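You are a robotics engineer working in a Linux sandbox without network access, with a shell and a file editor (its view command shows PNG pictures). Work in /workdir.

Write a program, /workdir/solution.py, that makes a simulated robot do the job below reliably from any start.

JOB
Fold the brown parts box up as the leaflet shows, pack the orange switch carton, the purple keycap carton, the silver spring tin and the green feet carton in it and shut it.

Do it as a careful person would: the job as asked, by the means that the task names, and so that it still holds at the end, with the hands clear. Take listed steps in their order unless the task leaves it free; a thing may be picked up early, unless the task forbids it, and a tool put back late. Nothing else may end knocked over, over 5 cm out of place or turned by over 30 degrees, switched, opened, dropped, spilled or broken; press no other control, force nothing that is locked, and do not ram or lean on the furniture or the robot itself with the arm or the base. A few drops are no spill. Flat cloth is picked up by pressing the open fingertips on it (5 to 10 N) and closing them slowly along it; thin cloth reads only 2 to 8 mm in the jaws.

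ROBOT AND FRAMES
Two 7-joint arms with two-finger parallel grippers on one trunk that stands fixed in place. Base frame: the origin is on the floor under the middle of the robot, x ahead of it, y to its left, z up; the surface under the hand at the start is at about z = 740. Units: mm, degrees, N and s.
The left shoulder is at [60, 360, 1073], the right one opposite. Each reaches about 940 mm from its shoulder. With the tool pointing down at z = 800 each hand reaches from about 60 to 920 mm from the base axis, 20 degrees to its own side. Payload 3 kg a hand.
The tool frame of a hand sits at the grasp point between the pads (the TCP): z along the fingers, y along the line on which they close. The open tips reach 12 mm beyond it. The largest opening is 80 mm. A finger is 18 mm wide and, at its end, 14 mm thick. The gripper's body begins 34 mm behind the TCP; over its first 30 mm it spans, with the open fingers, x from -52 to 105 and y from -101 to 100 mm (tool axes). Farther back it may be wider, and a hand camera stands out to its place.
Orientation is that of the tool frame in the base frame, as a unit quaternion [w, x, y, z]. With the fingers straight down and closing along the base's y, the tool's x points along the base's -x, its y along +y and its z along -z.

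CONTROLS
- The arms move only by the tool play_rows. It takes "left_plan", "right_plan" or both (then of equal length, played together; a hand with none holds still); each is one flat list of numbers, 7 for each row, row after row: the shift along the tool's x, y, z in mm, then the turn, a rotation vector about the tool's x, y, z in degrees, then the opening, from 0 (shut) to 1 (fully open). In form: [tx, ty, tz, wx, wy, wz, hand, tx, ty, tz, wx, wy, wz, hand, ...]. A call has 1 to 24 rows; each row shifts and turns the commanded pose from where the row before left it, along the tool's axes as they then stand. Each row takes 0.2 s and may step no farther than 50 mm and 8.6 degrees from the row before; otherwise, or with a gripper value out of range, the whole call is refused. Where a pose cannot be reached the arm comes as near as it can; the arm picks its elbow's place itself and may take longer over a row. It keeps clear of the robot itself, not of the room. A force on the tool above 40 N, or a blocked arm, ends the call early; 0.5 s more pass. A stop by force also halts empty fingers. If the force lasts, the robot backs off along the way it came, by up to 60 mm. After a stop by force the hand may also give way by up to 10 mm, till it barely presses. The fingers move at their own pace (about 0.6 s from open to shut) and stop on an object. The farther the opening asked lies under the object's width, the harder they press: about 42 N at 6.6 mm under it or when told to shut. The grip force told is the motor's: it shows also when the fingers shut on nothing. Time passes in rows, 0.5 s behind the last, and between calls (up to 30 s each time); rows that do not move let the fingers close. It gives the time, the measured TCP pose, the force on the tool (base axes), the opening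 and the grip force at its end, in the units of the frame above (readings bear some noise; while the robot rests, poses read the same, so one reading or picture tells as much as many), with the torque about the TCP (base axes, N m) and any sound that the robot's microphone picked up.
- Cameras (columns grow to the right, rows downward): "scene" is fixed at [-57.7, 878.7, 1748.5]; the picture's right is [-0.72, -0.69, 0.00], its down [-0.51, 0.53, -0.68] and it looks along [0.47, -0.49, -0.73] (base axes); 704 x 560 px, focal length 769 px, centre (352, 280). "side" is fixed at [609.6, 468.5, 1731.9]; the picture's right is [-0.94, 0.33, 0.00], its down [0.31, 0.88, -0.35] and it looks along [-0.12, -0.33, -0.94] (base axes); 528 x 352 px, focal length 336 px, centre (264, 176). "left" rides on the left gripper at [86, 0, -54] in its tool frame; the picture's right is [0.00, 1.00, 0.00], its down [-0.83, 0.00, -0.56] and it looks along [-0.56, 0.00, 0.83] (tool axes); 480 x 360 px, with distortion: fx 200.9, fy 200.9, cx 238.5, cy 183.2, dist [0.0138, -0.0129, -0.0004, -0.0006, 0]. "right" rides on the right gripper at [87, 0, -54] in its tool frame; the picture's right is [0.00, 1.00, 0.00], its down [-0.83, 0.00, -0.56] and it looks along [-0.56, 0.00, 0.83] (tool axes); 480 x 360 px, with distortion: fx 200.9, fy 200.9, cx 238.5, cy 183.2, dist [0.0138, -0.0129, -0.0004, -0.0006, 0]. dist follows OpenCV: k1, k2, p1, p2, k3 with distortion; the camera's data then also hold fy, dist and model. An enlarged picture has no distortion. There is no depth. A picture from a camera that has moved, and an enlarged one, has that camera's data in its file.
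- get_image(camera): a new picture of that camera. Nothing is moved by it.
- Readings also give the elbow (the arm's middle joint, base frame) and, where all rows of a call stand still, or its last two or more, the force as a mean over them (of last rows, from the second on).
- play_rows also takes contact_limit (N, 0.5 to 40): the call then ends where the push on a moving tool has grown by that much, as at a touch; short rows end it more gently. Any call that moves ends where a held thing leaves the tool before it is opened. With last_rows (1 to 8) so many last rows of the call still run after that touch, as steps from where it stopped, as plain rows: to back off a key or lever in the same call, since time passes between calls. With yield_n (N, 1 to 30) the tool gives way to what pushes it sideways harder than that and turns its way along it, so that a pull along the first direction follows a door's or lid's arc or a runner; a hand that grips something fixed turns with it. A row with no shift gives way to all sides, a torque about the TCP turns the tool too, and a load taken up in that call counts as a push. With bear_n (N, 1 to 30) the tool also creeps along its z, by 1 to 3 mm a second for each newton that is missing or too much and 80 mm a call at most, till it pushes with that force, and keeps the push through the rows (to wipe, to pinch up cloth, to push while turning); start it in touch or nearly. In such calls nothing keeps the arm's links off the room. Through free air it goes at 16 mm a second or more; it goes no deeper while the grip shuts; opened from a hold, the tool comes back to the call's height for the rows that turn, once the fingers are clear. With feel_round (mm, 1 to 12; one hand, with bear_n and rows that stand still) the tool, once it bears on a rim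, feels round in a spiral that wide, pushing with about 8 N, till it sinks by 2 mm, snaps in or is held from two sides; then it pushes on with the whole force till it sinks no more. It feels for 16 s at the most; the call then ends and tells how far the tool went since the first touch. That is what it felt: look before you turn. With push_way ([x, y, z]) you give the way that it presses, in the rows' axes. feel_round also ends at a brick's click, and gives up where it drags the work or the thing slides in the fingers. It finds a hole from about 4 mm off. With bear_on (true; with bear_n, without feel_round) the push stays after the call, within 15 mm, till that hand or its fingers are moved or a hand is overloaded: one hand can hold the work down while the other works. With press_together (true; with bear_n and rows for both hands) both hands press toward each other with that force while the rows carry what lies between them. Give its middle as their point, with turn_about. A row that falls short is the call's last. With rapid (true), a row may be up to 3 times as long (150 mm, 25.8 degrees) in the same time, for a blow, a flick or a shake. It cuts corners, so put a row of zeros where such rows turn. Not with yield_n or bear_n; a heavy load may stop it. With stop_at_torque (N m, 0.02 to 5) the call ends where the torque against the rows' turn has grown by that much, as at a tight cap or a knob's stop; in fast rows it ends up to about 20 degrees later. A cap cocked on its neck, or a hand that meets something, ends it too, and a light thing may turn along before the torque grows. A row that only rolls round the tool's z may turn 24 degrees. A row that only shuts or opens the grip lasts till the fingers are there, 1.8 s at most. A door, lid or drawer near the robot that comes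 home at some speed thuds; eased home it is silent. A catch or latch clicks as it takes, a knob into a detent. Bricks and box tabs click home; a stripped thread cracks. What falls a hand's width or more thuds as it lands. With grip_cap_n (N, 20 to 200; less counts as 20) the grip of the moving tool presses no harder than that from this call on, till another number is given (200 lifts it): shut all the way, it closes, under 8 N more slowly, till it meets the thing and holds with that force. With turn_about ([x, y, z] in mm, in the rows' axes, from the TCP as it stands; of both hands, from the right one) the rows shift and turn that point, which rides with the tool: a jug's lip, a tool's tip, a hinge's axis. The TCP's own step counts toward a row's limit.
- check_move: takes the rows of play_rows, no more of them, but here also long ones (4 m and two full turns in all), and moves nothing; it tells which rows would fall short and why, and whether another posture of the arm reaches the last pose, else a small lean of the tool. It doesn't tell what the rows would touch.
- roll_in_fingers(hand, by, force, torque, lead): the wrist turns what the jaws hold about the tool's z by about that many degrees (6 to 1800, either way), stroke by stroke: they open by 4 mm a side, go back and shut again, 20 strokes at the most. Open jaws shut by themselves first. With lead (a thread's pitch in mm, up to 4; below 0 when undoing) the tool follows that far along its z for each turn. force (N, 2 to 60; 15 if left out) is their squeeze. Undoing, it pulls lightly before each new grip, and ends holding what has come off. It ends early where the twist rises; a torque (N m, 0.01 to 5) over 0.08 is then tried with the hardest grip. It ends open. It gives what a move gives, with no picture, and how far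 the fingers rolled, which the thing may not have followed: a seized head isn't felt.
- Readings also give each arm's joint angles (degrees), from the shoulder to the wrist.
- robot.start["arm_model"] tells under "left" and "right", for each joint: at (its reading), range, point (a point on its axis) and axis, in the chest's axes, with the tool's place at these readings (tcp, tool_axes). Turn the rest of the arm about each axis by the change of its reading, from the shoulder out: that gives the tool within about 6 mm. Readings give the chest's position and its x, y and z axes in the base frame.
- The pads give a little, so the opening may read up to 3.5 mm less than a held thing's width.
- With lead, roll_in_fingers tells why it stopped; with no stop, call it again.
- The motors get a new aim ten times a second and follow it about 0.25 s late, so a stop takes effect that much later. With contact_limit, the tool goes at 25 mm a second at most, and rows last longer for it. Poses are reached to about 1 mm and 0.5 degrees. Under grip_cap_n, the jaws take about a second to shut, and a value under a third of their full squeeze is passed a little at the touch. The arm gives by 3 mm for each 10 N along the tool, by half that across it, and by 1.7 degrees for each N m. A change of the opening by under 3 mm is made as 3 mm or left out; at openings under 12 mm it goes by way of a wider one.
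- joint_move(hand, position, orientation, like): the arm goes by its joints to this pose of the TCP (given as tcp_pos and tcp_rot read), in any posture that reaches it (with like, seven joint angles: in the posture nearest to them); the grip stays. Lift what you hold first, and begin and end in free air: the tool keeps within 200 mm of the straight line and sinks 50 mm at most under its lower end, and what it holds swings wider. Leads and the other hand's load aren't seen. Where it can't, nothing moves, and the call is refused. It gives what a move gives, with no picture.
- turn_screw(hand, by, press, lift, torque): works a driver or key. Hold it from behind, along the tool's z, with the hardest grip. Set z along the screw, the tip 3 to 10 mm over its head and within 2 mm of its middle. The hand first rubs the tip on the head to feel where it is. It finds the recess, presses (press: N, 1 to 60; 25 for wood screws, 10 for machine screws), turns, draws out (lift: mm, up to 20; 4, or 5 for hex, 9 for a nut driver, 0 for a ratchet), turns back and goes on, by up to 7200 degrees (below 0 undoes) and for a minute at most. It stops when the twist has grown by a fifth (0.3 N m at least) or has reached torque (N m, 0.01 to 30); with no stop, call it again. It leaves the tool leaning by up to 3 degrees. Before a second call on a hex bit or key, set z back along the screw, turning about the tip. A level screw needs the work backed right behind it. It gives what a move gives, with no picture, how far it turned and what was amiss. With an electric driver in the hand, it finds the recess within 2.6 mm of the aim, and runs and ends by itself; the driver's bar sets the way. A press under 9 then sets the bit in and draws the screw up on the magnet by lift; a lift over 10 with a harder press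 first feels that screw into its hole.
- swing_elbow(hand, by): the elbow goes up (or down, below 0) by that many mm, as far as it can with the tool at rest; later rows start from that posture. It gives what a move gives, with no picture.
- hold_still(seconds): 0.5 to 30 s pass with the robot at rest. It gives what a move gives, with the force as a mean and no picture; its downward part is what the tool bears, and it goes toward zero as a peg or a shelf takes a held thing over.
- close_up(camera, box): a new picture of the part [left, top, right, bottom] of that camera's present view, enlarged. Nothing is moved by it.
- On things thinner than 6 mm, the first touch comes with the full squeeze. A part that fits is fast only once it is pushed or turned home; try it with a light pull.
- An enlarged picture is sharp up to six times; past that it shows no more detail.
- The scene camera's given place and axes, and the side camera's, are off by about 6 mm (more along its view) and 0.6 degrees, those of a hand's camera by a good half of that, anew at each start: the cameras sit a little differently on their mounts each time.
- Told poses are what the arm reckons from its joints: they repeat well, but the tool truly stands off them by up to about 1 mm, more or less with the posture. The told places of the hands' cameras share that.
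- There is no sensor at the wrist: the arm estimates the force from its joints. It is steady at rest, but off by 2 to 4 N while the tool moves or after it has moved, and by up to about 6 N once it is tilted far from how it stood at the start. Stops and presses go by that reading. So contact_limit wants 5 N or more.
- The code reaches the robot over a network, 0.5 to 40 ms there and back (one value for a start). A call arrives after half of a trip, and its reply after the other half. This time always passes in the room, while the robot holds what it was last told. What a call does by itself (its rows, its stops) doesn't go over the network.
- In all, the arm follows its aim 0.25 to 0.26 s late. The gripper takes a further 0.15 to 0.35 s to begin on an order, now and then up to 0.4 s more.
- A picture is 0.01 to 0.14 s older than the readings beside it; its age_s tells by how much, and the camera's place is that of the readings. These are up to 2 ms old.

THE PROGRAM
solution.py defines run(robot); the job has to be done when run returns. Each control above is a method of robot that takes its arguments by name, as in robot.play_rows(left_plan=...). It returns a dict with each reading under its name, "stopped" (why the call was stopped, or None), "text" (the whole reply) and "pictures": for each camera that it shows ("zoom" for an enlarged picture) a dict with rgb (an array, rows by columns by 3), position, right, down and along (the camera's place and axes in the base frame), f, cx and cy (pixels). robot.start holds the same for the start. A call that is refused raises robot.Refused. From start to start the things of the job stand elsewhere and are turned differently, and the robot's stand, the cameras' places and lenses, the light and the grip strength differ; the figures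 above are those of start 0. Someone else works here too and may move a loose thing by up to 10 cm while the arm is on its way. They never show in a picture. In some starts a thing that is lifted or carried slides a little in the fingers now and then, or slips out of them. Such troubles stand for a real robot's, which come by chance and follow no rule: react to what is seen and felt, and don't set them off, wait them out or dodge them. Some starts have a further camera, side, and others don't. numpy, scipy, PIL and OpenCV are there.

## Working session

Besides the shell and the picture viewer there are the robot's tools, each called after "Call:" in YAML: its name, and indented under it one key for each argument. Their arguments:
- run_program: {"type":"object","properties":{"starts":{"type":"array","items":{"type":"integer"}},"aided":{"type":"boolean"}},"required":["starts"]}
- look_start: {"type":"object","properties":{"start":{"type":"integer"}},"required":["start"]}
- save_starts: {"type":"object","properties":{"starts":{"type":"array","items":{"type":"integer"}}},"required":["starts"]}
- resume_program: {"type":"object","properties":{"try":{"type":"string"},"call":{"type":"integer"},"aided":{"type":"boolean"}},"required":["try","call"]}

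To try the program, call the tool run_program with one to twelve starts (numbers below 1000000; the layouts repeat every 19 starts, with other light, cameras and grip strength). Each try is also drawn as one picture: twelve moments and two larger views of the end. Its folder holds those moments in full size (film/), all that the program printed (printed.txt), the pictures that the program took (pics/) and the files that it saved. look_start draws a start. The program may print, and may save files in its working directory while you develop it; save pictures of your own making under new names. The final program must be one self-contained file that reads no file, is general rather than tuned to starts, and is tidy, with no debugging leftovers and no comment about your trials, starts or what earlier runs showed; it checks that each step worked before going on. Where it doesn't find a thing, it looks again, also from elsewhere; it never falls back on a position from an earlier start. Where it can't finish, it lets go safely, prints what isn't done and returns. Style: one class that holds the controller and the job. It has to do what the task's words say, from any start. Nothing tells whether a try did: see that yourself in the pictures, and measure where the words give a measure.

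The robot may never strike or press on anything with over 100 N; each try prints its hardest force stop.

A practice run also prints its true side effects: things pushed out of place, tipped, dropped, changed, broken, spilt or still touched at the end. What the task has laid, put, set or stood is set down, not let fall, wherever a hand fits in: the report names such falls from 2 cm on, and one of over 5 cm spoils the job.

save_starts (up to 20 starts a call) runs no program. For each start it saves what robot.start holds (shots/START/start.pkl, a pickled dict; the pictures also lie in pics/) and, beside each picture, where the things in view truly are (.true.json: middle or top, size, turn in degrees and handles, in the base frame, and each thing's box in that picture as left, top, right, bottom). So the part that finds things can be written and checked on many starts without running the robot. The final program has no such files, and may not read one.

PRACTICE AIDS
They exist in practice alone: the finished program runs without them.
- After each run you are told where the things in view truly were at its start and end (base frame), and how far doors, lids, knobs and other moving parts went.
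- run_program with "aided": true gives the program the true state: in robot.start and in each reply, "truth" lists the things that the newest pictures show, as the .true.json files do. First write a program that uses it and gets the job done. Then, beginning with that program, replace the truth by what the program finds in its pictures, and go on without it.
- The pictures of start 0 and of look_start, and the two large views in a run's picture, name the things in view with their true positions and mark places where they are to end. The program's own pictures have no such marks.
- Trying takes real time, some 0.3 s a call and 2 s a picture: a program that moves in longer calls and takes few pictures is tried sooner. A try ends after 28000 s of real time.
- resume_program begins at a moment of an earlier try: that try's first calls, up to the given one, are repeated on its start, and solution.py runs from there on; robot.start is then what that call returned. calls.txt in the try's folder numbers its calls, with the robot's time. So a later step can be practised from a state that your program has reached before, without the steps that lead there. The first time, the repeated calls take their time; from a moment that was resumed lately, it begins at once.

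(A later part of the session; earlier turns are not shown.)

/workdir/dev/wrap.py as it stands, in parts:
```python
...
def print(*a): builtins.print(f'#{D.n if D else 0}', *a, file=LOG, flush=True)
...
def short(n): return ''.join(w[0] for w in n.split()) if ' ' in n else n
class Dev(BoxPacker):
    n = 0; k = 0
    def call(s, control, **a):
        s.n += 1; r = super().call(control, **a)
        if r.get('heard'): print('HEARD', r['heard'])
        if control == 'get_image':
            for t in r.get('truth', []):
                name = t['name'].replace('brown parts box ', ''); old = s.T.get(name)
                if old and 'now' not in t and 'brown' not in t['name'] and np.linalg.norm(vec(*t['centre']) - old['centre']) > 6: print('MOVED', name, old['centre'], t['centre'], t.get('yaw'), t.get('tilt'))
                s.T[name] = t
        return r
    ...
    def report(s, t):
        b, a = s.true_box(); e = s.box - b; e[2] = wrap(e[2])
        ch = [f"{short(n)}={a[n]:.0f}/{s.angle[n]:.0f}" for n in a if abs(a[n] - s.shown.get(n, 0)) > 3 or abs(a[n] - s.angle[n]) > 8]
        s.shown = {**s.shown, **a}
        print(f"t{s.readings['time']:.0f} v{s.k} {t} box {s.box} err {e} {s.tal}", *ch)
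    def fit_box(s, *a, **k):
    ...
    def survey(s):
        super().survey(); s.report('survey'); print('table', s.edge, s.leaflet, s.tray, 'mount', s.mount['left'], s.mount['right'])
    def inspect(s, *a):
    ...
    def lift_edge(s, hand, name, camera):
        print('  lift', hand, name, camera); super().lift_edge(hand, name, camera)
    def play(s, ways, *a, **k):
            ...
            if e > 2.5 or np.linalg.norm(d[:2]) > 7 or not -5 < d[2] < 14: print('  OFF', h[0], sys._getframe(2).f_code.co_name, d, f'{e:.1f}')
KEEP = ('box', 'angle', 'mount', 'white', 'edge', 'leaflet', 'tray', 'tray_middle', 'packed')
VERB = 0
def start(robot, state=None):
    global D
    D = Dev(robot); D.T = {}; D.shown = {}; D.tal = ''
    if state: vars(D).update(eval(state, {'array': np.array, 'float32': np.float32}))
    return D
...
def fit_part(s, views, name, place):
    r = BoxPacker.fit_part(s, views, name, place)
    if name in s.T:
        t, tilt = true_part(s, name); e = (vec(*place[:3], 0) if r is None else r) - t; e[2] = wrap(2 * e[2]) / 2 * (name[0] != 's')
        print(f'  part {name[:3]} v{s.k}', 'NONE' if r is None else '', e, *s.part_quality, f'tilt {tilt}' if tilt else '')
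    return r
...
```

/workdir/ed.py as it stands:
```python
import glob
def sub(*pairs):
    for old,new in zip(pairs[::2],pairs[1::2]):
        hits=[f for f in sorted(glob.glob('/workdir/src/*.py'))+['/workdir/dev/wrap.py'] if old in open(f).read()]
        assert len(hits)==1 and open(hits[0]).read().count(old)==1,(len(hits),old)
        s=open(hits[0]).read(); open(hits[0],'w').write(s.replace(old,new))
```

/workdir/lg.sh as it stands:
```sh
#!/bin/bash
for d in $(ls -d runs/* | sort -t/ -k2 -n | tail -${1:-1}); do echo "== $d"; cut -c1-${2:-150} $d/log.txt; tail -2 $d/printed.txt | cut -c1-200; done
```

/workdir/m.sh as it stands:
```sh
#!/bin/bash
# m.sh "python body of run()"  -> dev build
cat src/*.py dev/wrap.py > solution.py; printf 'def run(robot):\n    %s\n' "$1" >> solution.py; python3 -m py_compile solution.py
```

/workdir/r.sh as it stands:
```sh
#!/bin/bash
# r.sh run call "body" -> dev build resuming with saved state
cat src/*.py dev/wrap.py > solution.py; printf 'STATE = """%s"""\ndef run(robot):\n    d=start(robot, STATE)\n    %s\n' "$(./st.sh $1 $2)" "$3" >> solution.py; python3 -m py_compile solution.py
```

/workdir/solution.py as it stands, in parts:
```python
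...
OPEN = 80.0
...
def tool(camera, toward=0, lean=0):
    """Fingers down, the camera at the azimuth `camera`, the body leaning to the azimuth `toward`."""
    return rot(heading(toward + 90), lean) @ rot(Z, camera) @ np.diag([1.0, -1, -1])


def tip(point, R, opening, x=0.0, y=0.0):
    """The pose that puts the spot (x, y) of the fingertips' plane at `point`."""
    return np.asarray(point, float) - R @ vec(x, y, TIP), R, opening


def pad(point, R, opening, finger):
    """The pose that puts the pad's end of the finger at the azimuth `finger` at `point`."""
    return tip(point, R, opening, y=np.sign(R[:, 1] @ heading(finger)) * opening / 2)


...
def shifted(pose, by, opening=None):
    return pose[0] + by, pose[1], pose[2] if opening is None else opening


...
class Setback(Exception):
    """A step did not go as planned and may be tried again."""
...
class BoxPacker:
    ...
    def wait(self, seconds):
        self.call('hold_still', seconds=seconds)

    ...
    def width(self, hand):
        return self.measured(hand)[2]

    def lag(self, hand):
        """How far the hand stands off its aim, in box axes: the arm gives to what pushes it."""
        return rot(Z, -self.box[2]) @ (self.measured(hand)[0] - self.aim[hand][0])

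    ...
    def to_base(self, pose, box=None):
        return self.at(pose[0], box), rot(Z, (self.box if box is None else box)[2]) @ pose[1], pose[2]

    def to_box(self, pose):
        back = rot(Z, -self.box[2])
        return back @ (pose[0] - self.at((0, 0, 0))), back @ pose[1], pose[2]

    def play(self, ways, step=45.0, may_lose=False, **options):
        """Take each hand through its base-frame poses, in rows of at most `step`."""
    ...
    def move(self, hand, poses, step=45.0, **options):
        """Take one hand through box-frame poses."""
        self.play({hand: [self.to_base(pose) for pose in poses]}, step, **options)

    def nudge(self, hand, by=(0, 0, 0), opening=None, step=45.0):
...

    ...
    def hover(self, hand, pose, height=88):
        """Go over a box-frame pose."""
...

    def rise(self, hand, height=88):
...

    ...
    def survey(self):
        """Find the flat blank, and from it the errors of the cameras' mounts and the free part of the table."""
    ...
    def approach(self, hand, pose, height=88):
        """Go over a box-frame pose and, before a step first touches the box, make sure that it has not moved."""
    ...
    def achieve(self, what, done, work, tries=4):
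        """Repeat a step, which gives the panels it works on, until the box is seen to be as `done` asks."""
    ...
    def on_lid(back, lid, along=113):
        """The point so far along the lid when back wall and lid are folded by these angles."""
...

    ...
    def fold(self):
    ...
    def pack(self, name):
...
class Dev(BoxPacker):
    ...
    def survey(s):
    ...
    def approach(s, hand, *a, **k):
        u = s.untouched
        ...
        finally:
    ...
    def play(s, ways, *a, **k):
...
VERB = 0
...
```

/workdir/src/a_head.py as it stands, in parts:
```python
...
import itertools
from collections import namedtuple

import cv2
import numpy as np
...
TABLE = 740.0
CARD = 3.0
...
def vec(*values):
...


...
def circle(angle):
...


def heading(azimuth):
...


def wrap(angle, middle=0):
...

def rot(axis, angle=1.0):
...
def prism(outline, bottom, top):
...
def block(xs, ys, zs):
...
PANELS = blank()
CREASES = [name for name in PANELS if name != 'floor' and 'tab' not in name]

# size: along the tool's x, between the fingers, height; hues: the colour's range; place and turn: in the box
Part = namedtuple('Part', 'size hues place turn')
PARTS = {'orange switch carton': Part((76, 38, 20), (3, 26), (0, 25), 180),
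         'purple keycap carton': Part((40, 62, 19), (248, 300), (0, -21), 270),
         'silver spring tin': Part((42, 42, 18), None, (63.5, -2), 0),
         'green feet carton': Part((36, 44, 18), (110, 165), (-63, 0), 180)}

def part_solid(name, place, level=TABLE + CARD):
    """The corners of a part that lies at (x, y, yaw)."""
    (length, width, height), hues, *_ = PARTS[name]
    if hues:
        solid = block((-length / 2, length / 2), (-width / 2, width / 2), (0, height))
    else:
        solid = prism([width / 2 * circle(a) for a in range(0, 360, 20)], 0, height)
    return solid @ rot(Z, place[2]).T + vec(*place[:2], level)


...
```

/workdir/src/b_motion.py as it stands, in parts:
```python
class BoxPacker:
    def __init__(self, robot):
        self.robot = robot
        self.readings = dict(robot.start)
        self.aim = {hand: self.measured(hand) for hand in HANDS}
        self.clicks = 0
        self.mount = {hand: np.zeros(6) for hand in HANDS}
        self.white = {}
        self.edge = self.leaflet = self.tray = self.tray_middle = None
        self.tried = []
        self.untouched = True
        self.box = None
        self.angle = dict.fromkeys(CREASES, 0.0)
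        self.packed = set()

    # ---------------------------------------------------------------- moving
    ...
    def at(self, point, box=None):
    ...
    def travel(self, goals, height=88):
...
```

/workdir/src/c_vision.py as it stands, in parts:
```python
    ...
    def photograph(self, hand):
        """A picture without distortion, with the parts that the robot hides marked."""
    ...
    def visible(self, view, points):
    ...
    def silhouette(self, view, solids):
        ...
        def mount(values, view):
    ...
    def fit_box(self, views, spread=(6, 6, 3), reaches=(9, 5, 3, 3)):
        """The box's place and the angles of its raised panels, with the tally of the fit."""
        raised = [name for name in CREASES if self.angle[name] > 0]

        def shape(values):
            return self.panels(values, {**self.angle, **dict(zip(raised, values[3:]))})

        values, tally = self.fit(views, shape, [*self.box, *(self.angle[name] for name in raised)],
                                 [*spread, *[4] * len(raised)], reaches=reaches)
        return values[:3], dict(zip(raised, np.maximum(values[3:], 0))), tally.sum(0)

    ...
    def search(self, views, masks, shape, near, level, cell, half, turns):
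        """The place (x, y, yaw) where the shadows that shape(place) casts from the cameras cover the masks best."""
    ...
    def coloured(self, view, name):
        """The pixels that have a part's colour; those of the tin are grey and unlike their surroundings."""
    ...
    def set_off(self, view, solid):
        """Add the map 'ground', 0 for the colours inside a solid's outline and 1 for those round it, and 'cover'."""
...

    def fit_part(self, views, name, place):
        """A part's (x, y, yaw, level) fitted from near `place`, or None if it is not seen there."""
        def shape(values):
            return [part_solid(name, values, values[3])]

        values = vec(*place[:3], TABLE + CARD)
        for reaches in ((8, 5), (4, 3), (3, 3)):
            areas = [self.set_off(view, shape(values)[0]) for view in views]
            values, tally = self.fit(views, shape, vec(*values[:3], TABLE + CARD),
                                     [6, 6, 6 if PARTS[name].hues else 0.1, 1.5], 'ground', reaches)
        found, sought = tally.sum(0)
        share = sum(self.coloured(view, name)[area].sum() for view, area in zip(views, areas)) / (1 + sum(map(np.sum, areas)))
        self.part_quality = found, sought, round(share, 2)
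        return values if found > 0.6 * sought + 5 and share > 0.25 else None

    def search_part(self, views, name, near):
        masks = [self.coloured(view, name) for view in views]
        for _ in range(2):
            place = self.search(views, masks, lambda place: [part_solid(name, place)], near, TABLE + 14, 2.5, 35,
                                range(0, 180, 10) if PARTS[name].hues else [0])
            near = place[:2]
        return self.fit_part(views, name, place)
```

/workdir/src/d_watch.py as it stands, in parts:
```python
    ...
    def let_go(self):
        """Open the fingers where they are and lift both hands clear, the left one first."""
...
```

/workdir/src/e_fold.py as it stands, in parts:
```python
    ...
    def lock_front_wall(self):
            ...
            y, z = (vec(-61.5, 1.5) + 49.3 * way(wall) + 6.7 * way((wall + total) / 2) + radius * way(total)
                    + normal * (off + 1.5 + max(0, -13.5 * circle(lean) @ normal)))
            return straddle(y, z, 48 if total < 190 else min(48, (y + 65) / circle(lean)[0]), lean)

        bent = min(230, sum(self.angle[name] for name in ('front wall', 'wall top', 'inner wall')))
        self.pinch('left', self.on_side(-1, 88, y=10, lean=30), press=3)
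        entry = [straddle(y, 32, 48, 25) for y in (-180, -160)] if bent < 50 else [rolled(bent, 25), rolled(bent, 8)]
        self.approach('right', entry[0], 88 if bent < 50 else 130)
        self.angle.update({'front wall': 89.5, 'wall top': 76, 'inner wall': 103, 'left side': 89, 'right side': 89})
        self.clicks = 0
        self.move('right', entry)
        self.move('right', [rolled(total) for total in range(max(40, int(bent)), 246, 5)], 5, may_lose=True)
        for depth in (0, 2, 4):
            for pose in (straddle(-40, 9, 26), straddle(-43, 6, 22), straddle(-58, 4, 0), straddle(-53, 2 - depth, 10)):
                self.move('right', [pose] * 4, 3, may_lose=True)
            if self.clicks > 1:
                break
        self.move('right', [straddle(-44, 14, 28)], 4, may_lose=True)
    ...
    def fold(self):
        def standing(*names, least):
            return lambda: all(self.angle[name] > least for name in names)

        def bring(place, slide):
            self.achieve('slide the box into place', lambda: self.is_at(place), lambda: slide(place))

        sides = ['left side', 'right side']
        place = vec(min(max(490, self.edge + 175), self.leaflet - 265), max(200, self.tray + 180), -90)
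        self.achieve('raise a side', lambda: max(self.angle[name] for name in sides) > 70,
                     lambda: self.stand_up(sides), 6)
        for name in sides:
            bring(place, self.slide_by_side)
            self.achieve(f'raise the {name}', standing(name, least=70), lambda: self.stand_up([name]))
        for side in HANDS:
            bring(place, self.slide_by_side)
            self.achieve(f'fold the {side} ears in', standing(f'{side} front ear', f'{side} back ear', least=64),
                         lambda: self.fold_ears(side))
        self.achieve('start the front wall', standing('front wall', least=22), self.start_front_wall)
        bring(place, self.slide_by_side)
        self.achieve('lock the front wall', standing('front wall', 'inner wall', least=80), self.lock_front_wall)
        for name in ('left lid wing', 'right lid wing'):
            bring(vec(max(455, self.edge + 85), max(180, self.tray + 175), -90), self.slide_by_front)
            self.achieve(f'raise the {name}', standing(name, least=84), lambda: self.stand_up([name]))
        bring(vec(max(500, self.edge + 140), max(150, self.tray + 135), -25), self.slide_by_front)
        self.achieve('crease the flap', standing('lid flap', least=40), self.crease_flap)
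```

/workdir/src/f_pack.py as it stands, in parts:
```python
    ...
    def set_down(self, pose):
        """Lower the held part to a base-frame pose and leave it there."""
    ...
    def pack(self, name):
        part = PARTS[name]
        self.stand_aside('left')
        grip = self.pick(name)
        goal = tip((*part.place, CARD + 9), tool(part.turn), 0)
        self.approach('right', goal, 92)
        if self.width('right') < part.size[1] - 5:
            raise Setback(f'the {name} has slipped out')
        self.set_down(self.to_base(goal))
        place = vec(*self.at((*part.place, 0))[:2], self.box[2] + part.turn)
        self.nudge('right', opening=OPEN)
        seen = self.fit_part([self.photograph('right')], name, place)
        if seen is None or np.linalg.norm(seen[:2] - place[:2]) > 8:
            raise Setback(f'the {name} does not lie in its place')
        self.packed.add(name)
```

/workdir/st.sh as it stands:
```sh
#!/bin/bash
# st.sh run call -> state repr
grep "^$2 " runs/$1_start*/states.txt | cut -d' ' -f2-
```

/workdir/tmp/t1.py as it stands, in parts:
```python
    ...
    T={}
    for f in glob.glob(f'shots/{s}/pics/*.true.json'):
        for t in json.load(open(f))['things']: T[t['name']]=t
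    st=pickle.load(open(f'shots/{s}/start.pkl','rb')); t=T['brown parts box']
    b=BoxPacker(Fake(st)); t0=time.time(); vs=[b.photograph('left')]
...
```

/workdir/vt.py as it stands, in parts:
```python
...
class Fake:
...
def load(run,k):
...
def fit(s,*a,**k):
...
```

View /workdir/tmp/a.png

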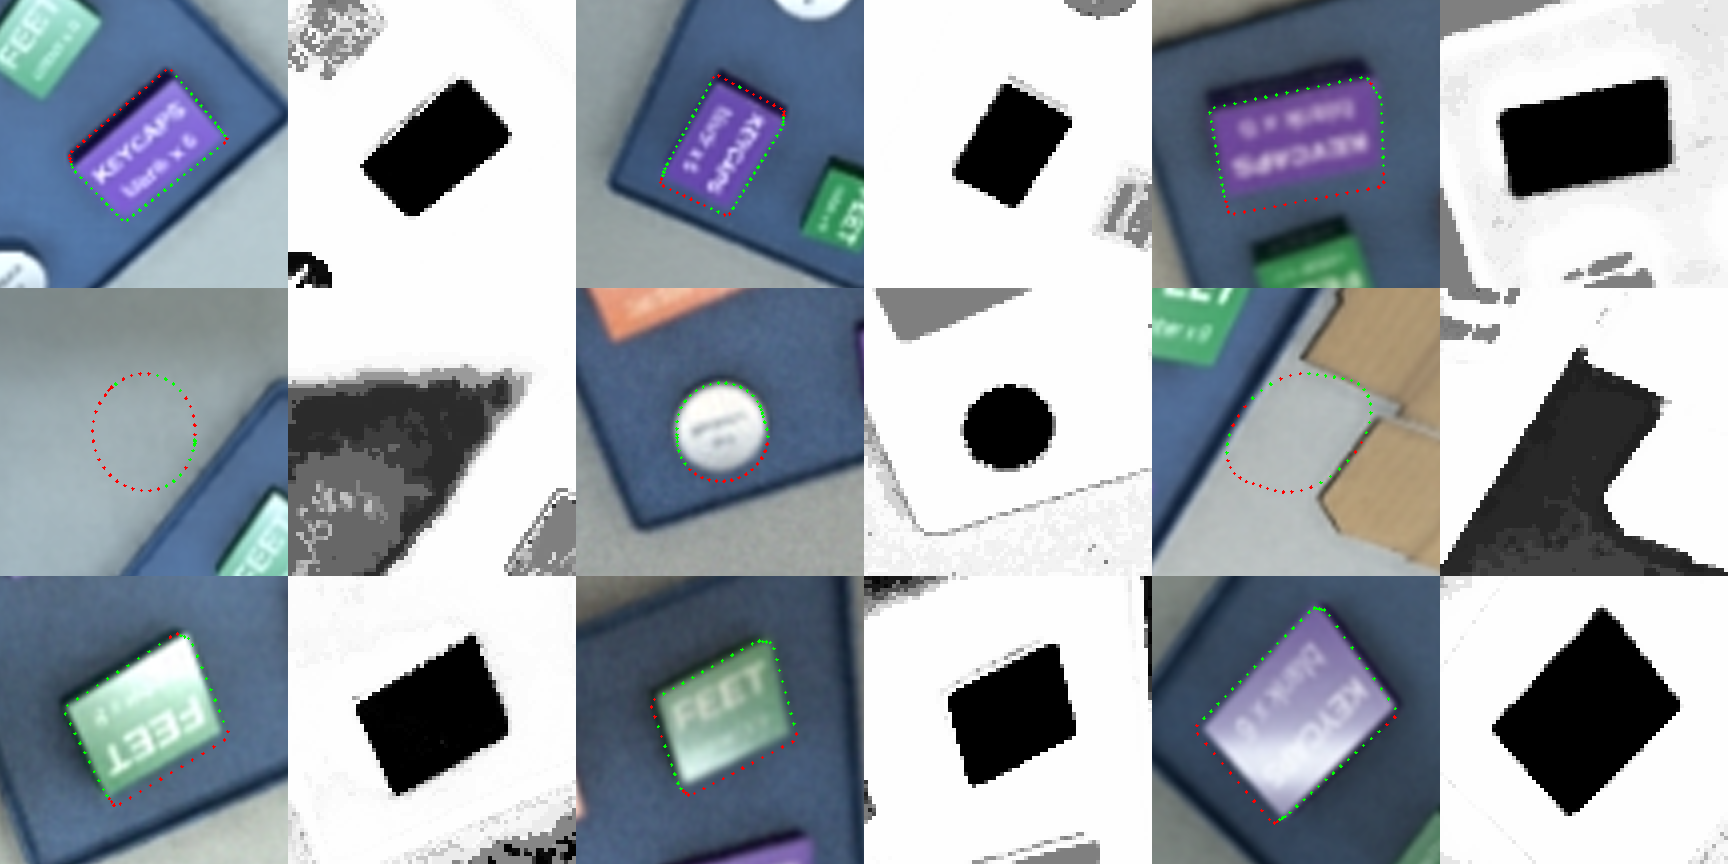

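```bash
cd /workdir && python3 - <<'EOF'
from ed import sub
sub('''def part_solid(name, place, level=TABLE + CARD):
    """The corners of a part that lies at (x, y, yaw)."""
    (length, width, height), hues, *_ = PARTS[name]
    if hues:
        solid = block((-length / 2, length / 2), (-width / 2, width / 2), (0, height))
    else:
        solid = prism([width / 2 * circle(a) for a in range(0, 360, 20)], 0, height)
    return solid @ rot(Z, place[2]).T + vec(*place[:2], level)
''','''def top_face(name, x, y, yaw, level=TABLE + CARD):
    """The corners of a part's top, which is well lit wherever the part lies."""
    (length, width, height), hues, *_ = PARTS[name]
    if hues:
        corners = block((-length / 2, length / 2), (-width / 2, width / 2), [0])
    else:
        corners = np.array([width / 2 * heading(azimuth) for azimuth in range(0, 360, 20)])
    return corners @ rot(Z, yaw).T + vec(x, y, level + height)
''')
s=open('src/c_vision.py').read()
i=s.index("    def fit_part")
s=s[:i]+'''    def fit_part(self, views, name, place):
        """A part's (x, y, yaw, level) fitted from near `place`, or None if it is not seen there."""
        spread = [6, 6, 6 if PARTS[name].hues else 0.1, 2 if len(views) > 1 else 0.1]
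        for reaches in ((8, 5), (4, 3), (3, 3)):
            areas = [self.set_off(view, top_face(name, *place)) for view in views]
            place, tally = self.fit(views, lambda values: [top_face(name, *values)], place, spread, 'ground', reaches)
        found, sought = tally.sum(0)
        share = np.mean([self.coloured(view, name)[area].sum() / (area.sum() + 1) for view, area in zip(views, areas)])
        self.part_quality = int(found), int(sought), round(float(share), 2)
        return place if found > 0.7 * sought + 3 and share > 0.2 else None

    def search_part(self, views, name, near):
        part = PARTS[name]
        masks = [self.coloured(view, name) for view in views]
        for _ in range(3):
            rough = self.search(views, masks, lambda place: [top_face(name, *place)], near,
                                TABLE + CARD + part.size[2], 2.5, 30, range(0, 180, 10) if part.hues else [0])
            place = self.fit_part(views, name, (*rough, TABLE + CARD))
            if place is not None:
                return place
            for view, mask in zip(views, masks):
                mask &= self.silhouette(view, [top_face(name, *rough)]) == 0
        return None
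'''
open('src/c_vision.py','w').write(s)
sub("place = vec(*self.at((*part.place, 0))[:2], self.box[2] + part.turn)","place = vec(*self.at((*part.place, 0))[:2], self.box[2] + part.turn, TABLE + CARD)")
sub("(vec(*place[:3], 0) if r is None else r)","(vec(*place) if r is None else r)")
EOF
cat > t.py <<'EOF'
exec(open('vt.py').read())
for s in range(0,19):
    st=pickle.load(open(f'shots/{s}/start.pkl','rb')); b=BoxPacker(Fake(st)); v=b.photograph('right'); b.box=vec(550,250,0)
    T={}
    for f in glob.glob(f'shots/{s}/pics/*.true.json'):
        d=json.load(open(f)); d=d if isinstance(d,list) else d.get('things',d)
        for t in d: T[t['name']]=t
    out=[]; t0=time.time()
    for n in PARTS:
        t=T[n]; tr=vec(*t['centre'][:2],t['yaw']+(0 if n[0]=='o' else 90),744)
        vis=b.visible(v,top_face(n,*tr)).all()
        r=b.search_part([v],n,vec(500,-170))
        if r is None:
            if vis: out.append(f'{n[:3]} NONE {b.part_quality[2]}')
            continue
        e=r-tr; e[2]=wrap(2*e[2])/2*(n[0]!='s'); out.append(f'{n[:3]}{"" if vis else "?"} {e[:3].round()} {b.part_quality[0]}/{b.part_quality[1]} {b.part_quality[2]}'.replace('. ',' ').replace('.]',']'))
    print(s,*out,f'{time.time()-t0:.1f}')
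EOF
python3 t.py
```

```text
0 ora [-1  3  0] 58/58 0.86 pur? [-3  4  1] 36/36 0.54 sil [-2  3 -0] 36/36 0.95 1.0
1 ora? [ 3 -2 -0] 33/33 0.98 pur [ 3 -2  0] 51/51 0.9 gre [ 2 -2  1] 40/40 0.89 0.9
2 ora [-1  2 -1] 56/56 0.97 pur [-0  1 -1] 50/50 0.93 sil [-2  1 -0] 36/36 0.7 gre [-1  2 -1] 40/40 0.69 0.6
3 ora? [  9 -26  89] 17/17 0.87 sil [-0 -1 -0] 36/36 0.97 1.3
4 pur [0 1 1] 52/52 0.96 sil [ 2 -0  0] 36/36 0.97 gre [ 1 -2  1] 40/40 0.96 1.0
5 ora [-4 -2 -0] 56/56 0.92 pur [-3 -2  0] 52/52 0.96 sil [-4 -2 -0] 36/36 0.96 gre [-3 -3  0] 40/40 0.89 0.6
6 ora [-2 -3 -0] 56/56 0.96 pur [-3 -1  0] 52/52 0.93 sil [-2 -2 -0] 36/36 0.92 gre [-4 -3  1] 40/40 0.89 0.7
7 ora [-6 -5  1] 55/56 0.99 pur [-4 -3  0] 51/51 0.94 sil [-5 -5 -0] 36/36 0.91 gre [-6 -4  0] 40/40 0.88 0.7
8 ora [-4  4 -1] 56/56 0.75 pur [-3  5 -1] 52/52 0.94 sil [-3  3 -0] 36/36 0.97 gre? [-3  5 -1] 26/26 0.93 0.6
9 ora [-1 -3 -0] 58/58 0.99 pur [-1 -3 -0] 50/50 0.7 gre [-1 -3  0] 40/40 0.91 1.0
10 ora [ 4 -1 -1] 56/56 0.83 sil [ 4 -0  0] 36/36 0.92 1.2
11 pur [-0 -5  1] 50/50 0.95 gre NONE 0.0 1.6
12 ora NONE 0.0 pur [-1  3 -0] 50/50 0.87 sil [0 4 0] 36/36 0.91 gre NONE 0.0 1.3
13 ora [-2 -3 -0] 57/57 0.67 pur? [-2 -2  1] 42/42 0.81 gre [-2 -2 -0] 40/40 0.46 1.0
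14 ora [ 2 -5 -0] 52/56 0.82 pur [ 2 -7  0] 51/51 0.91 sil [ 0 -5 -0] 36/36 0.88 gre [ 4 -6  0] 40/40 0.52 0.6
15 ora [-7  1  0] 56/56 0.53 pur [-6  0  0] 52/52 0.95 sil [-6 -0  0] 36/36 0.96 gre [-6  0  0] 40/40 0.94 0.7
16 pur? [ 3 -3  0] 31/31 0.98 sil [ 4 -2 -0] 36/36 0.98 1.3
17 sil? [-2  2 -0] 22/22 0.98 1.6
18 ora [ 5 -6 -1] 56/56 0.52 pur? [ 4 -4 -1] 30/31 0.97 gre [ 4 -5 -0] 40/40 0.93 1.0
```

```bash
cd /workdir && cat > src/g_shut.py <<'EOF'

    # ---------------------------------------------------------------- shutting

    def behind_lid(self, back, lid, along=55, lean=55, depth=3, opening=OPEN):
        """The pose in which the fingertips push on the outside of the lid, so far along it."""
        R, normal = tool(270, 90, lean), vec(0, *circle(back + lid - 90))
        clear = CARD / 2 - depth + max(0, 17.5 * R[:, 0] @ normal)
        return tip(self.on_lid(back, lid, along) - 22 * X + clear * normal, R, opening, x=8.75)

    def before_flap(self, lid, flap, off=1.5):
        """The pose in which the edge of a pad touches the outside of the flap, with the back wall up."""
        angle = 89.5 + lid + flap
        y, z = self.on_lid(89.5, lid)[1:] + 33 * circle(angle) + off * circle(angle - 90)
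        return self.flap_finger(y, max(z, 62))

    @staticmethod
    def flap_finger(y, z):
        return pad((52, y, z), tool(0, 270, 30), 56, 270)

    def raise_lid(self):
        """Hold the front wall down and push back wall and lid over from behind, till the flap hangs over the box."""
        def on_wall(y, z):
            return tip((97, y, z), tool(270, 270, 45), OPEN, x=8.75)

        stations = np.array([(0, 0, 92, 45), (30, 10, 92, 50), (55, 14, 92, 55), (78, 16, 80, 55),
                             (88, 24, 62, 55), (89, 40, 55, 55), (89, 52, 55, 55)])
        back, lid = self.angle['back wall'], self.angle['lid']
        way = [[np.interp(total, stations[:, :2].sum(1), column) for column in stations.T]
               for total in np.arange(141, min(back + lid, 135), -5)[::-1]]
        entry = self.behind_lid(back, lid, *way[0][2:], depth=-8, opening=32)
        entry = shifted(entry, Z * max(0, 24 - entry[0][2]))
        self.approach('right', on_wall(-58, 62), 130)
        self.move('right', [on_wall(-58, 62), on_wall(-58, 54)], 20)
        self.move('right', [on_wall(-58, 45)], 1.5)
        self.hover('left', shifted(entry, 80 * Y), 200)
        self.angle.update({'back wall': 89.5, 'lid': 90, 'lid flap': 90})
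        self.move('left', [shifted(entry, 80 * Y)])
        self.move('left', [entry], 10)
        self.move('left', [self.behind_lid(*station, depth=2, opening=32) for station in way], 12)
        self.move('right', [on_wall(-58, 56), on_wall(-105, 58), on_wall(-140, 100)], 10)

    def shut(self):
        """Bring the lid down while a finger steers the flap in behind the front wall."""
        self.raise_lid()
        self.move('right', [self.flap_finger(-150, 140)])
        self.move('left', [self.behind_lid(89.5, lid) for lid in (56, 60)], 6)
        self.move('right', [self.before_flap(61.5, 60, off) for off in (25, 6)], 15)
        self.move('right', [self.before_flap(61.5, flap) for flap in range(60, 121, 5)], 4)
        way = np.linspace(0, 1, 7)[1:]
        self.play({'right': [self.to_base(self.before_flap(61.5 + 9 * t, 120 - 3 * t)) for t in way],
                   'left': [self.to_base(self.behind_lid(89.5, 60 + 9 * t)) for t in way]}, 6)
        self.move('left', [self.behind_lid(89.5, lid, lean=lean) for lid, lean in ((72, 53), (74, 51))], 4)
        self.entered = self.lag('left')
        self.move('right', [self.flap_finger(*spot) for spot in ((-48, 62), (-62, 68), (-90, 110), (-160, 140))], 8)
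        for lid, lean in ((80, 42), (84, 38), (88, 35), (90, 35)):
            self.move('left', [self.behind_lid(89.5, lid, lean=lean)], 4)
            if self.lag('left')[2] > 9:
                raise Setback('the flap did not go in')
        self.wait(8)
        self.nudge('left', 20 * Z, step=2)
        self.rise('left', 130)

    # ---------------------------------------------------------------- the job

    def is_shut(self):
        return self.angle['back wall'] > 80 and self.angle['back wall'] + self.angle['lid'] > 174

    def work(self):
        self.survey()
        self.fold()
        self.finish()

    def finish(self):
        for name in PARTS:
            self.achieve(f'pack the {name}', lambda: name in self.packed, lambda: self.pack(name), 6)
        self.achieve('shut the lid', self.is_shut, self.shut)
EOF
python3 - <<'EOF'
from ed import sub
sub("""        super().play(ways, *a, **k)
        for h in ways:""","""        super().play(ways, *a, **k)
        for h in ways:
            if VERB > 1: print('   ', h[0], sys._getframe(2).f_code.co_name, s.to_box(s.aim[h])[0], 'lag', s.lag(h), s.width(h))""")
EOF
./r.sh 064 350 "d.tray_middle=vec(496,-204); d.finish()"; sed -i 's/^    def work(self):/    def shut2(self): pass\n    def work(self):/; s/^        self.raise_lid()$/        globals()["VERB"]=2; self.raise_lid()/' solution.py
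```

```text
(no output)
```

Call:
resume_program:
  try: "064_start4"
  call: 350
  aided: true

```text
start 4: the program ran to its end; ended at 835 s after 146 calls; force stops 0; side effects: none; picture: runs/067_start4/film.png
truly, at the start (base frame, mm): brown parts box middle [554.0, 134.0, 741.0], turned -78.0 degrees; orange switch carton middle [437.0, -211.0, 754.0], turned 50.0 degrees; brown parts box inside top [556.0, 134.0, 743.0], turned -78.0 degrees; purple keycap carton middle [558.0, -193.0, 753.0], turned 43.0 degrees; silver spring tin middle [490.0, -266.0, 753.0], turned 47.0 degrees; green feet carton middle [505.0, -137.0, 753.0], turned 53.0 degrees; teal t-shirt middle [529.0, -536.0, 786.0], its own corners (two of the hem, then the upper outer ends) [[627.0, -579.0, 742.0], [595.0, -560.0, 741.0], [626.0, -496.0, 770.0], [625.0, -510.0, 744.0]], the middle of its top edge [470.0, -515.0, 819.0], 12% lying open; brown parts box left back ear middle [614.0, 270.0, 741.0], turned to 0.0 degrees (shut 90.0, open 0.0); brown parts box left lid wing middle [699.0, 276.0, 741.0], turned to 0.0 degrees (shut 90.0, open 0.0); brown parts box back wall middle [639.0, 151.0, 741.0], turned to -0.0 degrees (shut 90.0, open 0.0); brown parts box lid middle [718.0, 167.0, 741.0], turned to -0.0 degrees (shut 90.0, open 0.0); blue order tray middle [496.0, -204.0, 746.0], turned 47.0 degrees; brown parts box left side middle [530.0, 253.0, 741.0], turned to 0.0 degrees (shut 90.0, open 0.0); brown parts box lid flap middle [793.0, 183.0, 741.0], turned to 0.0 degrees (shut 90.0, open 0.0); brown parts box right lid wing middle [743.0, 60.0, 741.0], turned to 0.0 degrees (shut 90.0, open 0.0); brown parts box right back ear middle [663.0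, 33.0, 741.0], turned to 0.0 degrees (shut 90.0, open 0.0)
truly, at the end (base frame, mm): brown parts box middle [503.0, 145.0, 741.0], turned -24.0 degrees; orange switch carton middle [515.0, 168.0, 753.0], turned -23.0 degrees; purple keycap carton middle [497.0, 127.0, 752.0], turned -24.0 degrees; silver spring tin middle [561.0, 118.0, 752.0], turned 113.0 degrees; green feet carton middle [449.0, 170.0, 752.0], turned -114.0 degrees; brown parts box wall top middle [479.0, 92.0, 791.0], turned to 80.5 degrees (shut 90.0, open 0.0); brown parts box front wall middle [478.0, 89.0, 766.0], turned to 89.5 degrees (shut 90.0, open 0.0); brown parts box inner wall middle [481.0, 95.0, 768.0], turned to 98.5 degrees (shut 90.0, open 0.0); brown parts box lid flap middle [483.0, 99.0, 766.0], turned to 85.3 degrees (shut 90.0, open 0.0); brown parts box lid middle [506.0, 152.0, 789.0], turned to 94.4 degrees (shut 90.0, open 0.0); brown parts box right lid wing middle [589.0, 113.0, 771.0], turned to 90.3 degrees (shut 90.0, open 0.0); brown parts box right side middle [591.0, 106.0, 766.0], turned to 89.6 degrees (shut 90.0, open 0.0); brown parts box left back ear middle [463.0, 226.0, 766.0], turned to 89.4 degrees (shut 90.0, open 0.0); brown parts box right back ear middle [590.0, 171.0, 766.0], turned to 89.4 degrees (shut 90.0, open 0.0); brown parts box back wall middle [528.0, 203.0, 766.0], turned to 87.5 degrees (shut 90.0, open 0.0); brown parts box left lid wing middle [421.0, 187.0, 771.0], turned to 90.6 degrees (shut 90.0, open 0.0)
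truly, parts that move: brown parts box left back ear turns from 90 (shut) to 0 (open) degrees: 0 at the start, 0 to 90.1 on the way, 89.4 at the end; brown parts box left lid wing turns from 90 (shut) to 0 (open) degrees: 0 at the start, 0 to 90.8 on the way, 90.6 at the end; brown parts box back wall turns from 90 (shut) to 0 (open) degrees: -0 at the start, -1.1 to 90.5 on the way, 87.5 at the end; brown parts box lid turns from 90 (shut) to 0 (open) degrees: -0 at the start, -0.7 to 94.4 on the way, 94.4 at the end; brown parts box left side turns from 90 (shut) to 0 (open) degrees: 0 at the start, 0 to 89.6 on the way, 89.6 at the end; brown parts box lid flap turns from 90 (shut) to 0 (open) degrees: 0 at the start, -0.2 to 124.5 on the way, 85.3 at the end; brown parts box right lid wing turns from 90 (shut) to 0 (open) degrees: 0 at the start, 0 to 90.4 on the way, 90.3 at the end; brown parts box right back ear turns from 90 (shut) to 0 (open) degrees: 0 at the start, 0 to 90.1 on the way, 89.4 at the end
```

```bash
cd /workdir && ./lg.sh 1 160
```

```text
== runs/067_start4
#5   part ora v2  [ 1.7 -0.6  0.4  0.6] 112 112 0.81 
#8   part ora v3  [1.2 0.2 0.3 0.6] 56 56 0.9 
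#11   part ora v4  [ 0.6 -0.1  0.5  0.6] 56 56 0.98 
#16 MOVED orange switch carton [437.0, -211.0, 754.0] [508.0, 174.0, 818.0] -24.0 0
#24 MOVED orange switch carton [508.0, 174.0, 818.0] [509.0, 173.0, 753.0] -24.0 0
#24   part ora v7  [ 1.8 -0.3 -0.2  0. ] 57 57 1.0 
#29 t670 v9 insp box [498.9 151.6 -24.5] err [ 0.9 -0.4  0.5] [825 935] fw=90/92 wt=79/66 iw=100/107 bw=8/7 lid=12/13 lf=59/59 ls=89/90 lfe=90/84 lbe=85/87 llw=
#34   part pur v11  [0.1 0.3 0.6 0.4] 104 104 0.96 
#37   part pur v12  [0.4 0.  1.  0.4] 52 52 0.97 
#40   part pur v13  [ 0.5 -0.7  0.7  0.4] 43 52 0.96 
#45 MOVED purple keycap carton [558.0, -193.0, 753.0] [490.0, 134.0, 818.0] -24.0 1
#53 MOVED purple keycap carton [490.0, 134.0, 818.0] [491.0, 134.0, 752.0] -24.0 0
#53   part pur v16  [ 1.3  1.2 -0.2  0. ] 34 34 0.97 
#58 t704 v18 insp box [499.2 152.2 -24.5] err [0.2 0.2 0.5] [814 928] wt=79/64
#63   part sil v20  [ 0.9  0.   0.  -0.7] 72 72 0.92 
#66   part sil v21  [ 0.8  0.7  0.  -0.7] 36 36 0.96 
#69   part sil v22  [ 0.4  0.4  0.  -0.7] 36 36 0.86 
#74 MOVED silver spring tin [490.0, -266.0, 753.0] [557.0, 123.0, 821.0] 113.0 0
#82 MOVED silver spring tin [557.0, 123.0, 821.0] [557.0, 124.0, 752.0] 112.0 0
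#82   part sil v25  [ 0.8 -0.8 -0.   0. ] 25 25 0.77 
#87 t735 v27 insp box [499.2 152.1 -24.5] err [0.2 0.1 0.5] [856 958] wt=79/62 iw=100/108 rfe=90/84
#92   part gre v29  [ 0.8 -0.9  0.1 -0.1] 80 80 0.92 
#95   part gre v30  [ 0.7 -0.5  0.5 -0.1] 40 40 0.92 
#98   part gre v31  [ 1.  -0.6  0.9 -0.1] 40 40 0.93 
#103 MOVED green feet carton [505.0, -137.0, 753.0] [443.0, 177.0, 820.0] -114.0 0
#111 MOVED green feet carton [443.0, 177.0, 820.0] [444.0, 178.0, 752.0] -115.0 0
#111   part gre v34  [ 1.9 -1.1  0.  -0. ] 29 29 0.93 
#116 t773 v36 insp box [499.4 152.3 -24.6] err [0.4 0.3 0.4] [845 965] wt=79/60 iw=100/109
#117     r hover [ 97.  -60.3 130. ] lag [ 0.2  0.4 -0.5] 80.0
#120     r raise_lid [ 97.  -60.3  68.7] lag [-0.4 -0.4 -0.5] 80.0
#121     r raise_lid [ 97.  -60.3  59.7] lag [0.1 1.  7.1] 80.0
#122     l hover [-22.  294.7 200. ] lag [-0.4  0.4  0.6] 32.4
#123     l raise_lid [-22.  294.7  31. ] lag [0.1 0.8 0.3] 32.4
#124     l raise_lid [-22.  214.7  31. ] lag [-0.2  0.3 -0.1] 32.4
#126     l raise_lid [-22.   37.2  88.2] lag [-0.2  1.7  1. ] 32.4
#127     r raise_lid [  97.  -142.3  114.7] lag [-0.1 -0.8 -1. ] 80.0
#128     r shut [  52.  -131.8  164.4] lag [-0.1 -0.3 -0.5] 56.2
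#129     l shut [-22.   32.3  83.1] lag [-0.2  0.9  0. ] 79.6
#130     r shut [ 52.  -50.  117.8] lag [-0.1 -0.1 -0.7] 56.2
#131     r shut [ 52.  -19.6  96.7] lag [ 0.1 -0.6 -0.7] 56.2
#132     r achieve [ 52.  -23.5  86.4] lag [ 0.3  0.1 -1.3] 56.6
#132     l achieve [-22.   28.6  78. ] lag [0.1 1.9 1.7] 80.0
#133     l shut [-22.   26.4  74.9] lag [0.2 2.  3.2] 80.0
#134     r shut [  52.  -141.8  164.4] lag [ 0.  -0.8 -1.3] 56.2
#135     l shut [-22.   23.8  71.1] lag [-0.2  1.1  0.2] 80.0
#136     l shut [-22.   22.4  68.4] lag [-0.1  0.8  0.3] 80.0
#137     l shut [-22.   21.4  65.6] lag [-0.   0.9  0.9] 80.0
#138     l shut [-22.   21.1  64.2] lag [0.2 1.2 1.7] 80.0
#140     l shut [-22.   21.1  84.2] lag [-0.5  0.8 -1.3] 80.0
#141     l rise [-22.   21.1 130. ] lag [-0.3  0.8 -1.2] 80.0
#142     l look [-79.  217.8 230. ] lag [-0.2  1.1 -0.5] 80.0
#142     r look [  79.  -127.8  230. ] lag [ 0.3 -0.3 -1.1] 80.0
#143 MOVED orange switch carton [510.0, 174.0, 753.0] [515.0, 168.0, 753.0] -23.0 0
#143 MOVED purple keycap carton [491.0, 135.0, 752.0] [497.0, 127.0, 752.0] -24.0 0
#143 MOVED silver spring tin [557.0, 124.0, 752.0] [561.0, 118.0, 752.0] 113.0 0
#143 MOVED green feet carton [444.0, 178.0, 752.0] [449.0, 170.0, 752.0] -114.0 0
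#146 t835 v40 insp box [503.8 145.5 -23.4] err [0.8 0.5 0.6] [900 912] wt=80/60 iw=98/109 bw=88/88 lid=94/90 lf=85/90 lbe=89/85 rbe=89/84
```

View /workdir/runs/067_start4/film.png

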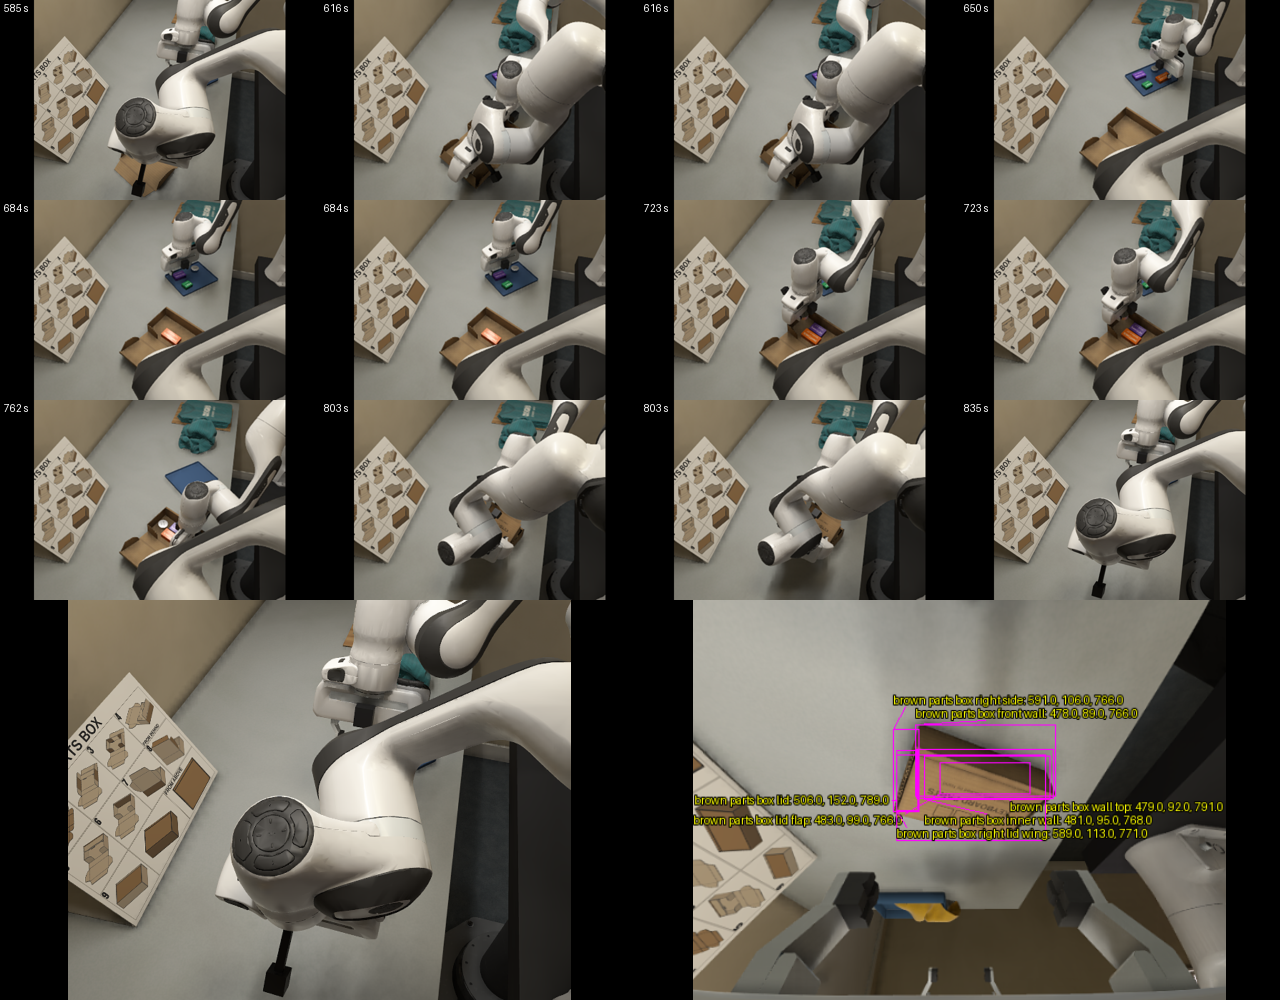

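```bash
cd /workdir
python3 - <<'EOF'
from ed import sub
s=open('src/g_shut.py').read()
i=s.index("    def work(self):")
s=s[:i]+'''    def steps(self):
        def checked(what, done, work, tries):
            return what, lambda: self.achieve(what, done, work, tries)

        return [('find the blank', self.survey), ('fold the box', self.fold),
                *(checked(f'pack the {name}', partial(self.packed.__contains__, name), partial(self.pack, name), 6)
                  for name in PARTS),
                checked('shut the lid', self.is_shut, self.shut, 5)]

    def do_job(self):
        steps = self.steps()
        for k, (_, step) in enumerate(steps):
            try:
                step()
            except (Setback, Impasse) as why:
                self.let_go()
                print(f'Stopped: {why}. Not done: {", ".join(what for what, _ in steps[k:])}.')
                return
        print('The box is folded, packed and shut.')


def run(robot):
    BoxPacker(robot).do_job()
'''
open('src/g_shut.py','w').write(s)
sub("from collections import namedtuple\n","from collections import namedtuple\nfrom functools import partial\n")
sub("""        self.approach('right', goal, 92)
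        if self.width('right') < part.size[1] - 5:
            raise Setback(f'the {name} has slipped out')
        self.set_down(self.to_base(goal))
""","""        try:
            self.approach('right', goal, 92)
            if self.width('right') < part.size[1] - 5:
                raise Setback(f'the {name} has slipped out')
            self.set_down(self.to_base(goal))
        except Setback:
            if part.size[1] - 5 < self.width('right') < part.size[1] + 2:
                self.travel({'right': grip}, 92)
                self.set_down(grip)
            raise
""")
sub("""        self.packed = set()
""","""        self.locked = ()
        self.packed = set()
""")
sub("raised = [name for name in CREASES if self.angle[name] > 0]","raised = [name for name in CREASES if self.angle[name] > 0 and name not in self.locked]")
sub("""self.lock_front_wall)
""","""self.lock_front_wall)
        self.angle.update(LOCKED)
        self.locked = LOCKED
""")
sub("""        self.angle.update({'front wall': 89.5, 'wall top': 76, 'inner wall': 103, 'left side': 89, 'right side': 89})
""","""        self.angle.update(LOCKED)
""")
sub("""'tab' not in name]
""","""'tab' not in name]
LOCKED = {'front wall': 89.5, 'wall top': 80, 'inner wall': 99, 'left side': 89, 'right side': 89,
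          'left front ear': 89.5, 'right front ear': 89.5}
""")
sub("'tray_middle', 'packed')","'tray_middle', 'packed', 'locked', 'tried')")
# quieter wrapper
sub("""if old and 'now' not in t and 'brown' not in t['name'] and np.linalg.norm(vec(*t['centre']) - old['centre']) > 6: print('MOVED', name, old['centre'], t['centre'], t.get('yaw'), t.get('tilt'))""",
"""if old and 'now' not in t and 'brown' not in t['name'] and np.linalg.norm(vec(*t['centre']) - old['centre']) > 12 and (t['name'] != s.carrying or t.get('tilt', 0) > 3): print('MOVED', name[:6], vec(*old['centre']), vec(*t['centre']), t.get('yaw'), t.get('tilt'))""")
sub("    n = 0; k = 0\n","""    n = 0; k = 0; carrying = None; step = ''
    def pick(s, name):
        s.carrying = None; r = super().pick(name); s.carrying = name; return r
    def achieve(s, what, *a, **k):
        s.step = what; super().achieve(what, *a, **k)
""")
sub("if r.get('heard'): print(","if r.get('heard') and r['heard'] != 'click, click': print(")
sub("""        print(f"t{s.readings['time']:.0f} v{s.k} {t} box {s.box} err {e} {s.tal}", *ch)""",
"""        odd = np.abs(e).max() > 1.6 or s.tal == '' if isinstance(s.tal, str) else np.abs(e).max() > 1.6 or s.tal[0] < .85 * s.tal[1]
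        print(f"v{s.k} {short(s.step or t)} {s.box.round().astype(int).tolist()}".replace(', ', ','), f'ERR {e} {s.tal}' if odd else '', *ch)""")
sub("""ch = [f"{short(n)}={a[n]:.0f}/{s.angle[n]:.0f}" for n in a if abs(a[n] - s.shown.get(n, 0)) > 3 or abs(a[n] - s.angle[n]) > 8]""",
"""ch = [f"{short(n)}={a[n]:.0f}" + (f"/{s.angle[n]:.0f}" if abs(a[n] - s.angle[n]) > 5 else '') for n in a if abs(a[n] - s.shown.get(n, 0)) > 6 or abs(a[n] - s.angle[n]) > 10]""")
sub("print('table', s.edge, s.leaflet, s.tray, 'mount', s.mount['left'], s.mount['right'])","print('table', s.edge, s.leaflet, s.tray, s.tray_middle)")
sub("print('  lift', hand, name, camera)","print('  lift', hand[0], short(name), camera) if 'side' in name and len(s.tried) < 2 or s.tried.count((name, hand)) > 1 or hand not in name else 0")
sub("""        print(f'  part {name[:3]} v{s.k}',""","""        if r is None or np.abs(e).max() > 2.5 or tilt: print(f'  part {name[:3]} v{s.k}',""")
EOF
cat > lg.sh <<'EOF'
#!/bin/bash
for d in $(ls -d runs/* | sort -t/ -k2 -n | tail -${1:-1}); do echo "== $d"; cut -c1-${2:-150} $d/log.txt | tr '\n' '|' | sed 's/  */ /g'; echo; tail -3 $d/printed.txt | cut -c1-200; done
EOF
./m.sh "start(robot).do_job()"
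```

```text
(no output)
```

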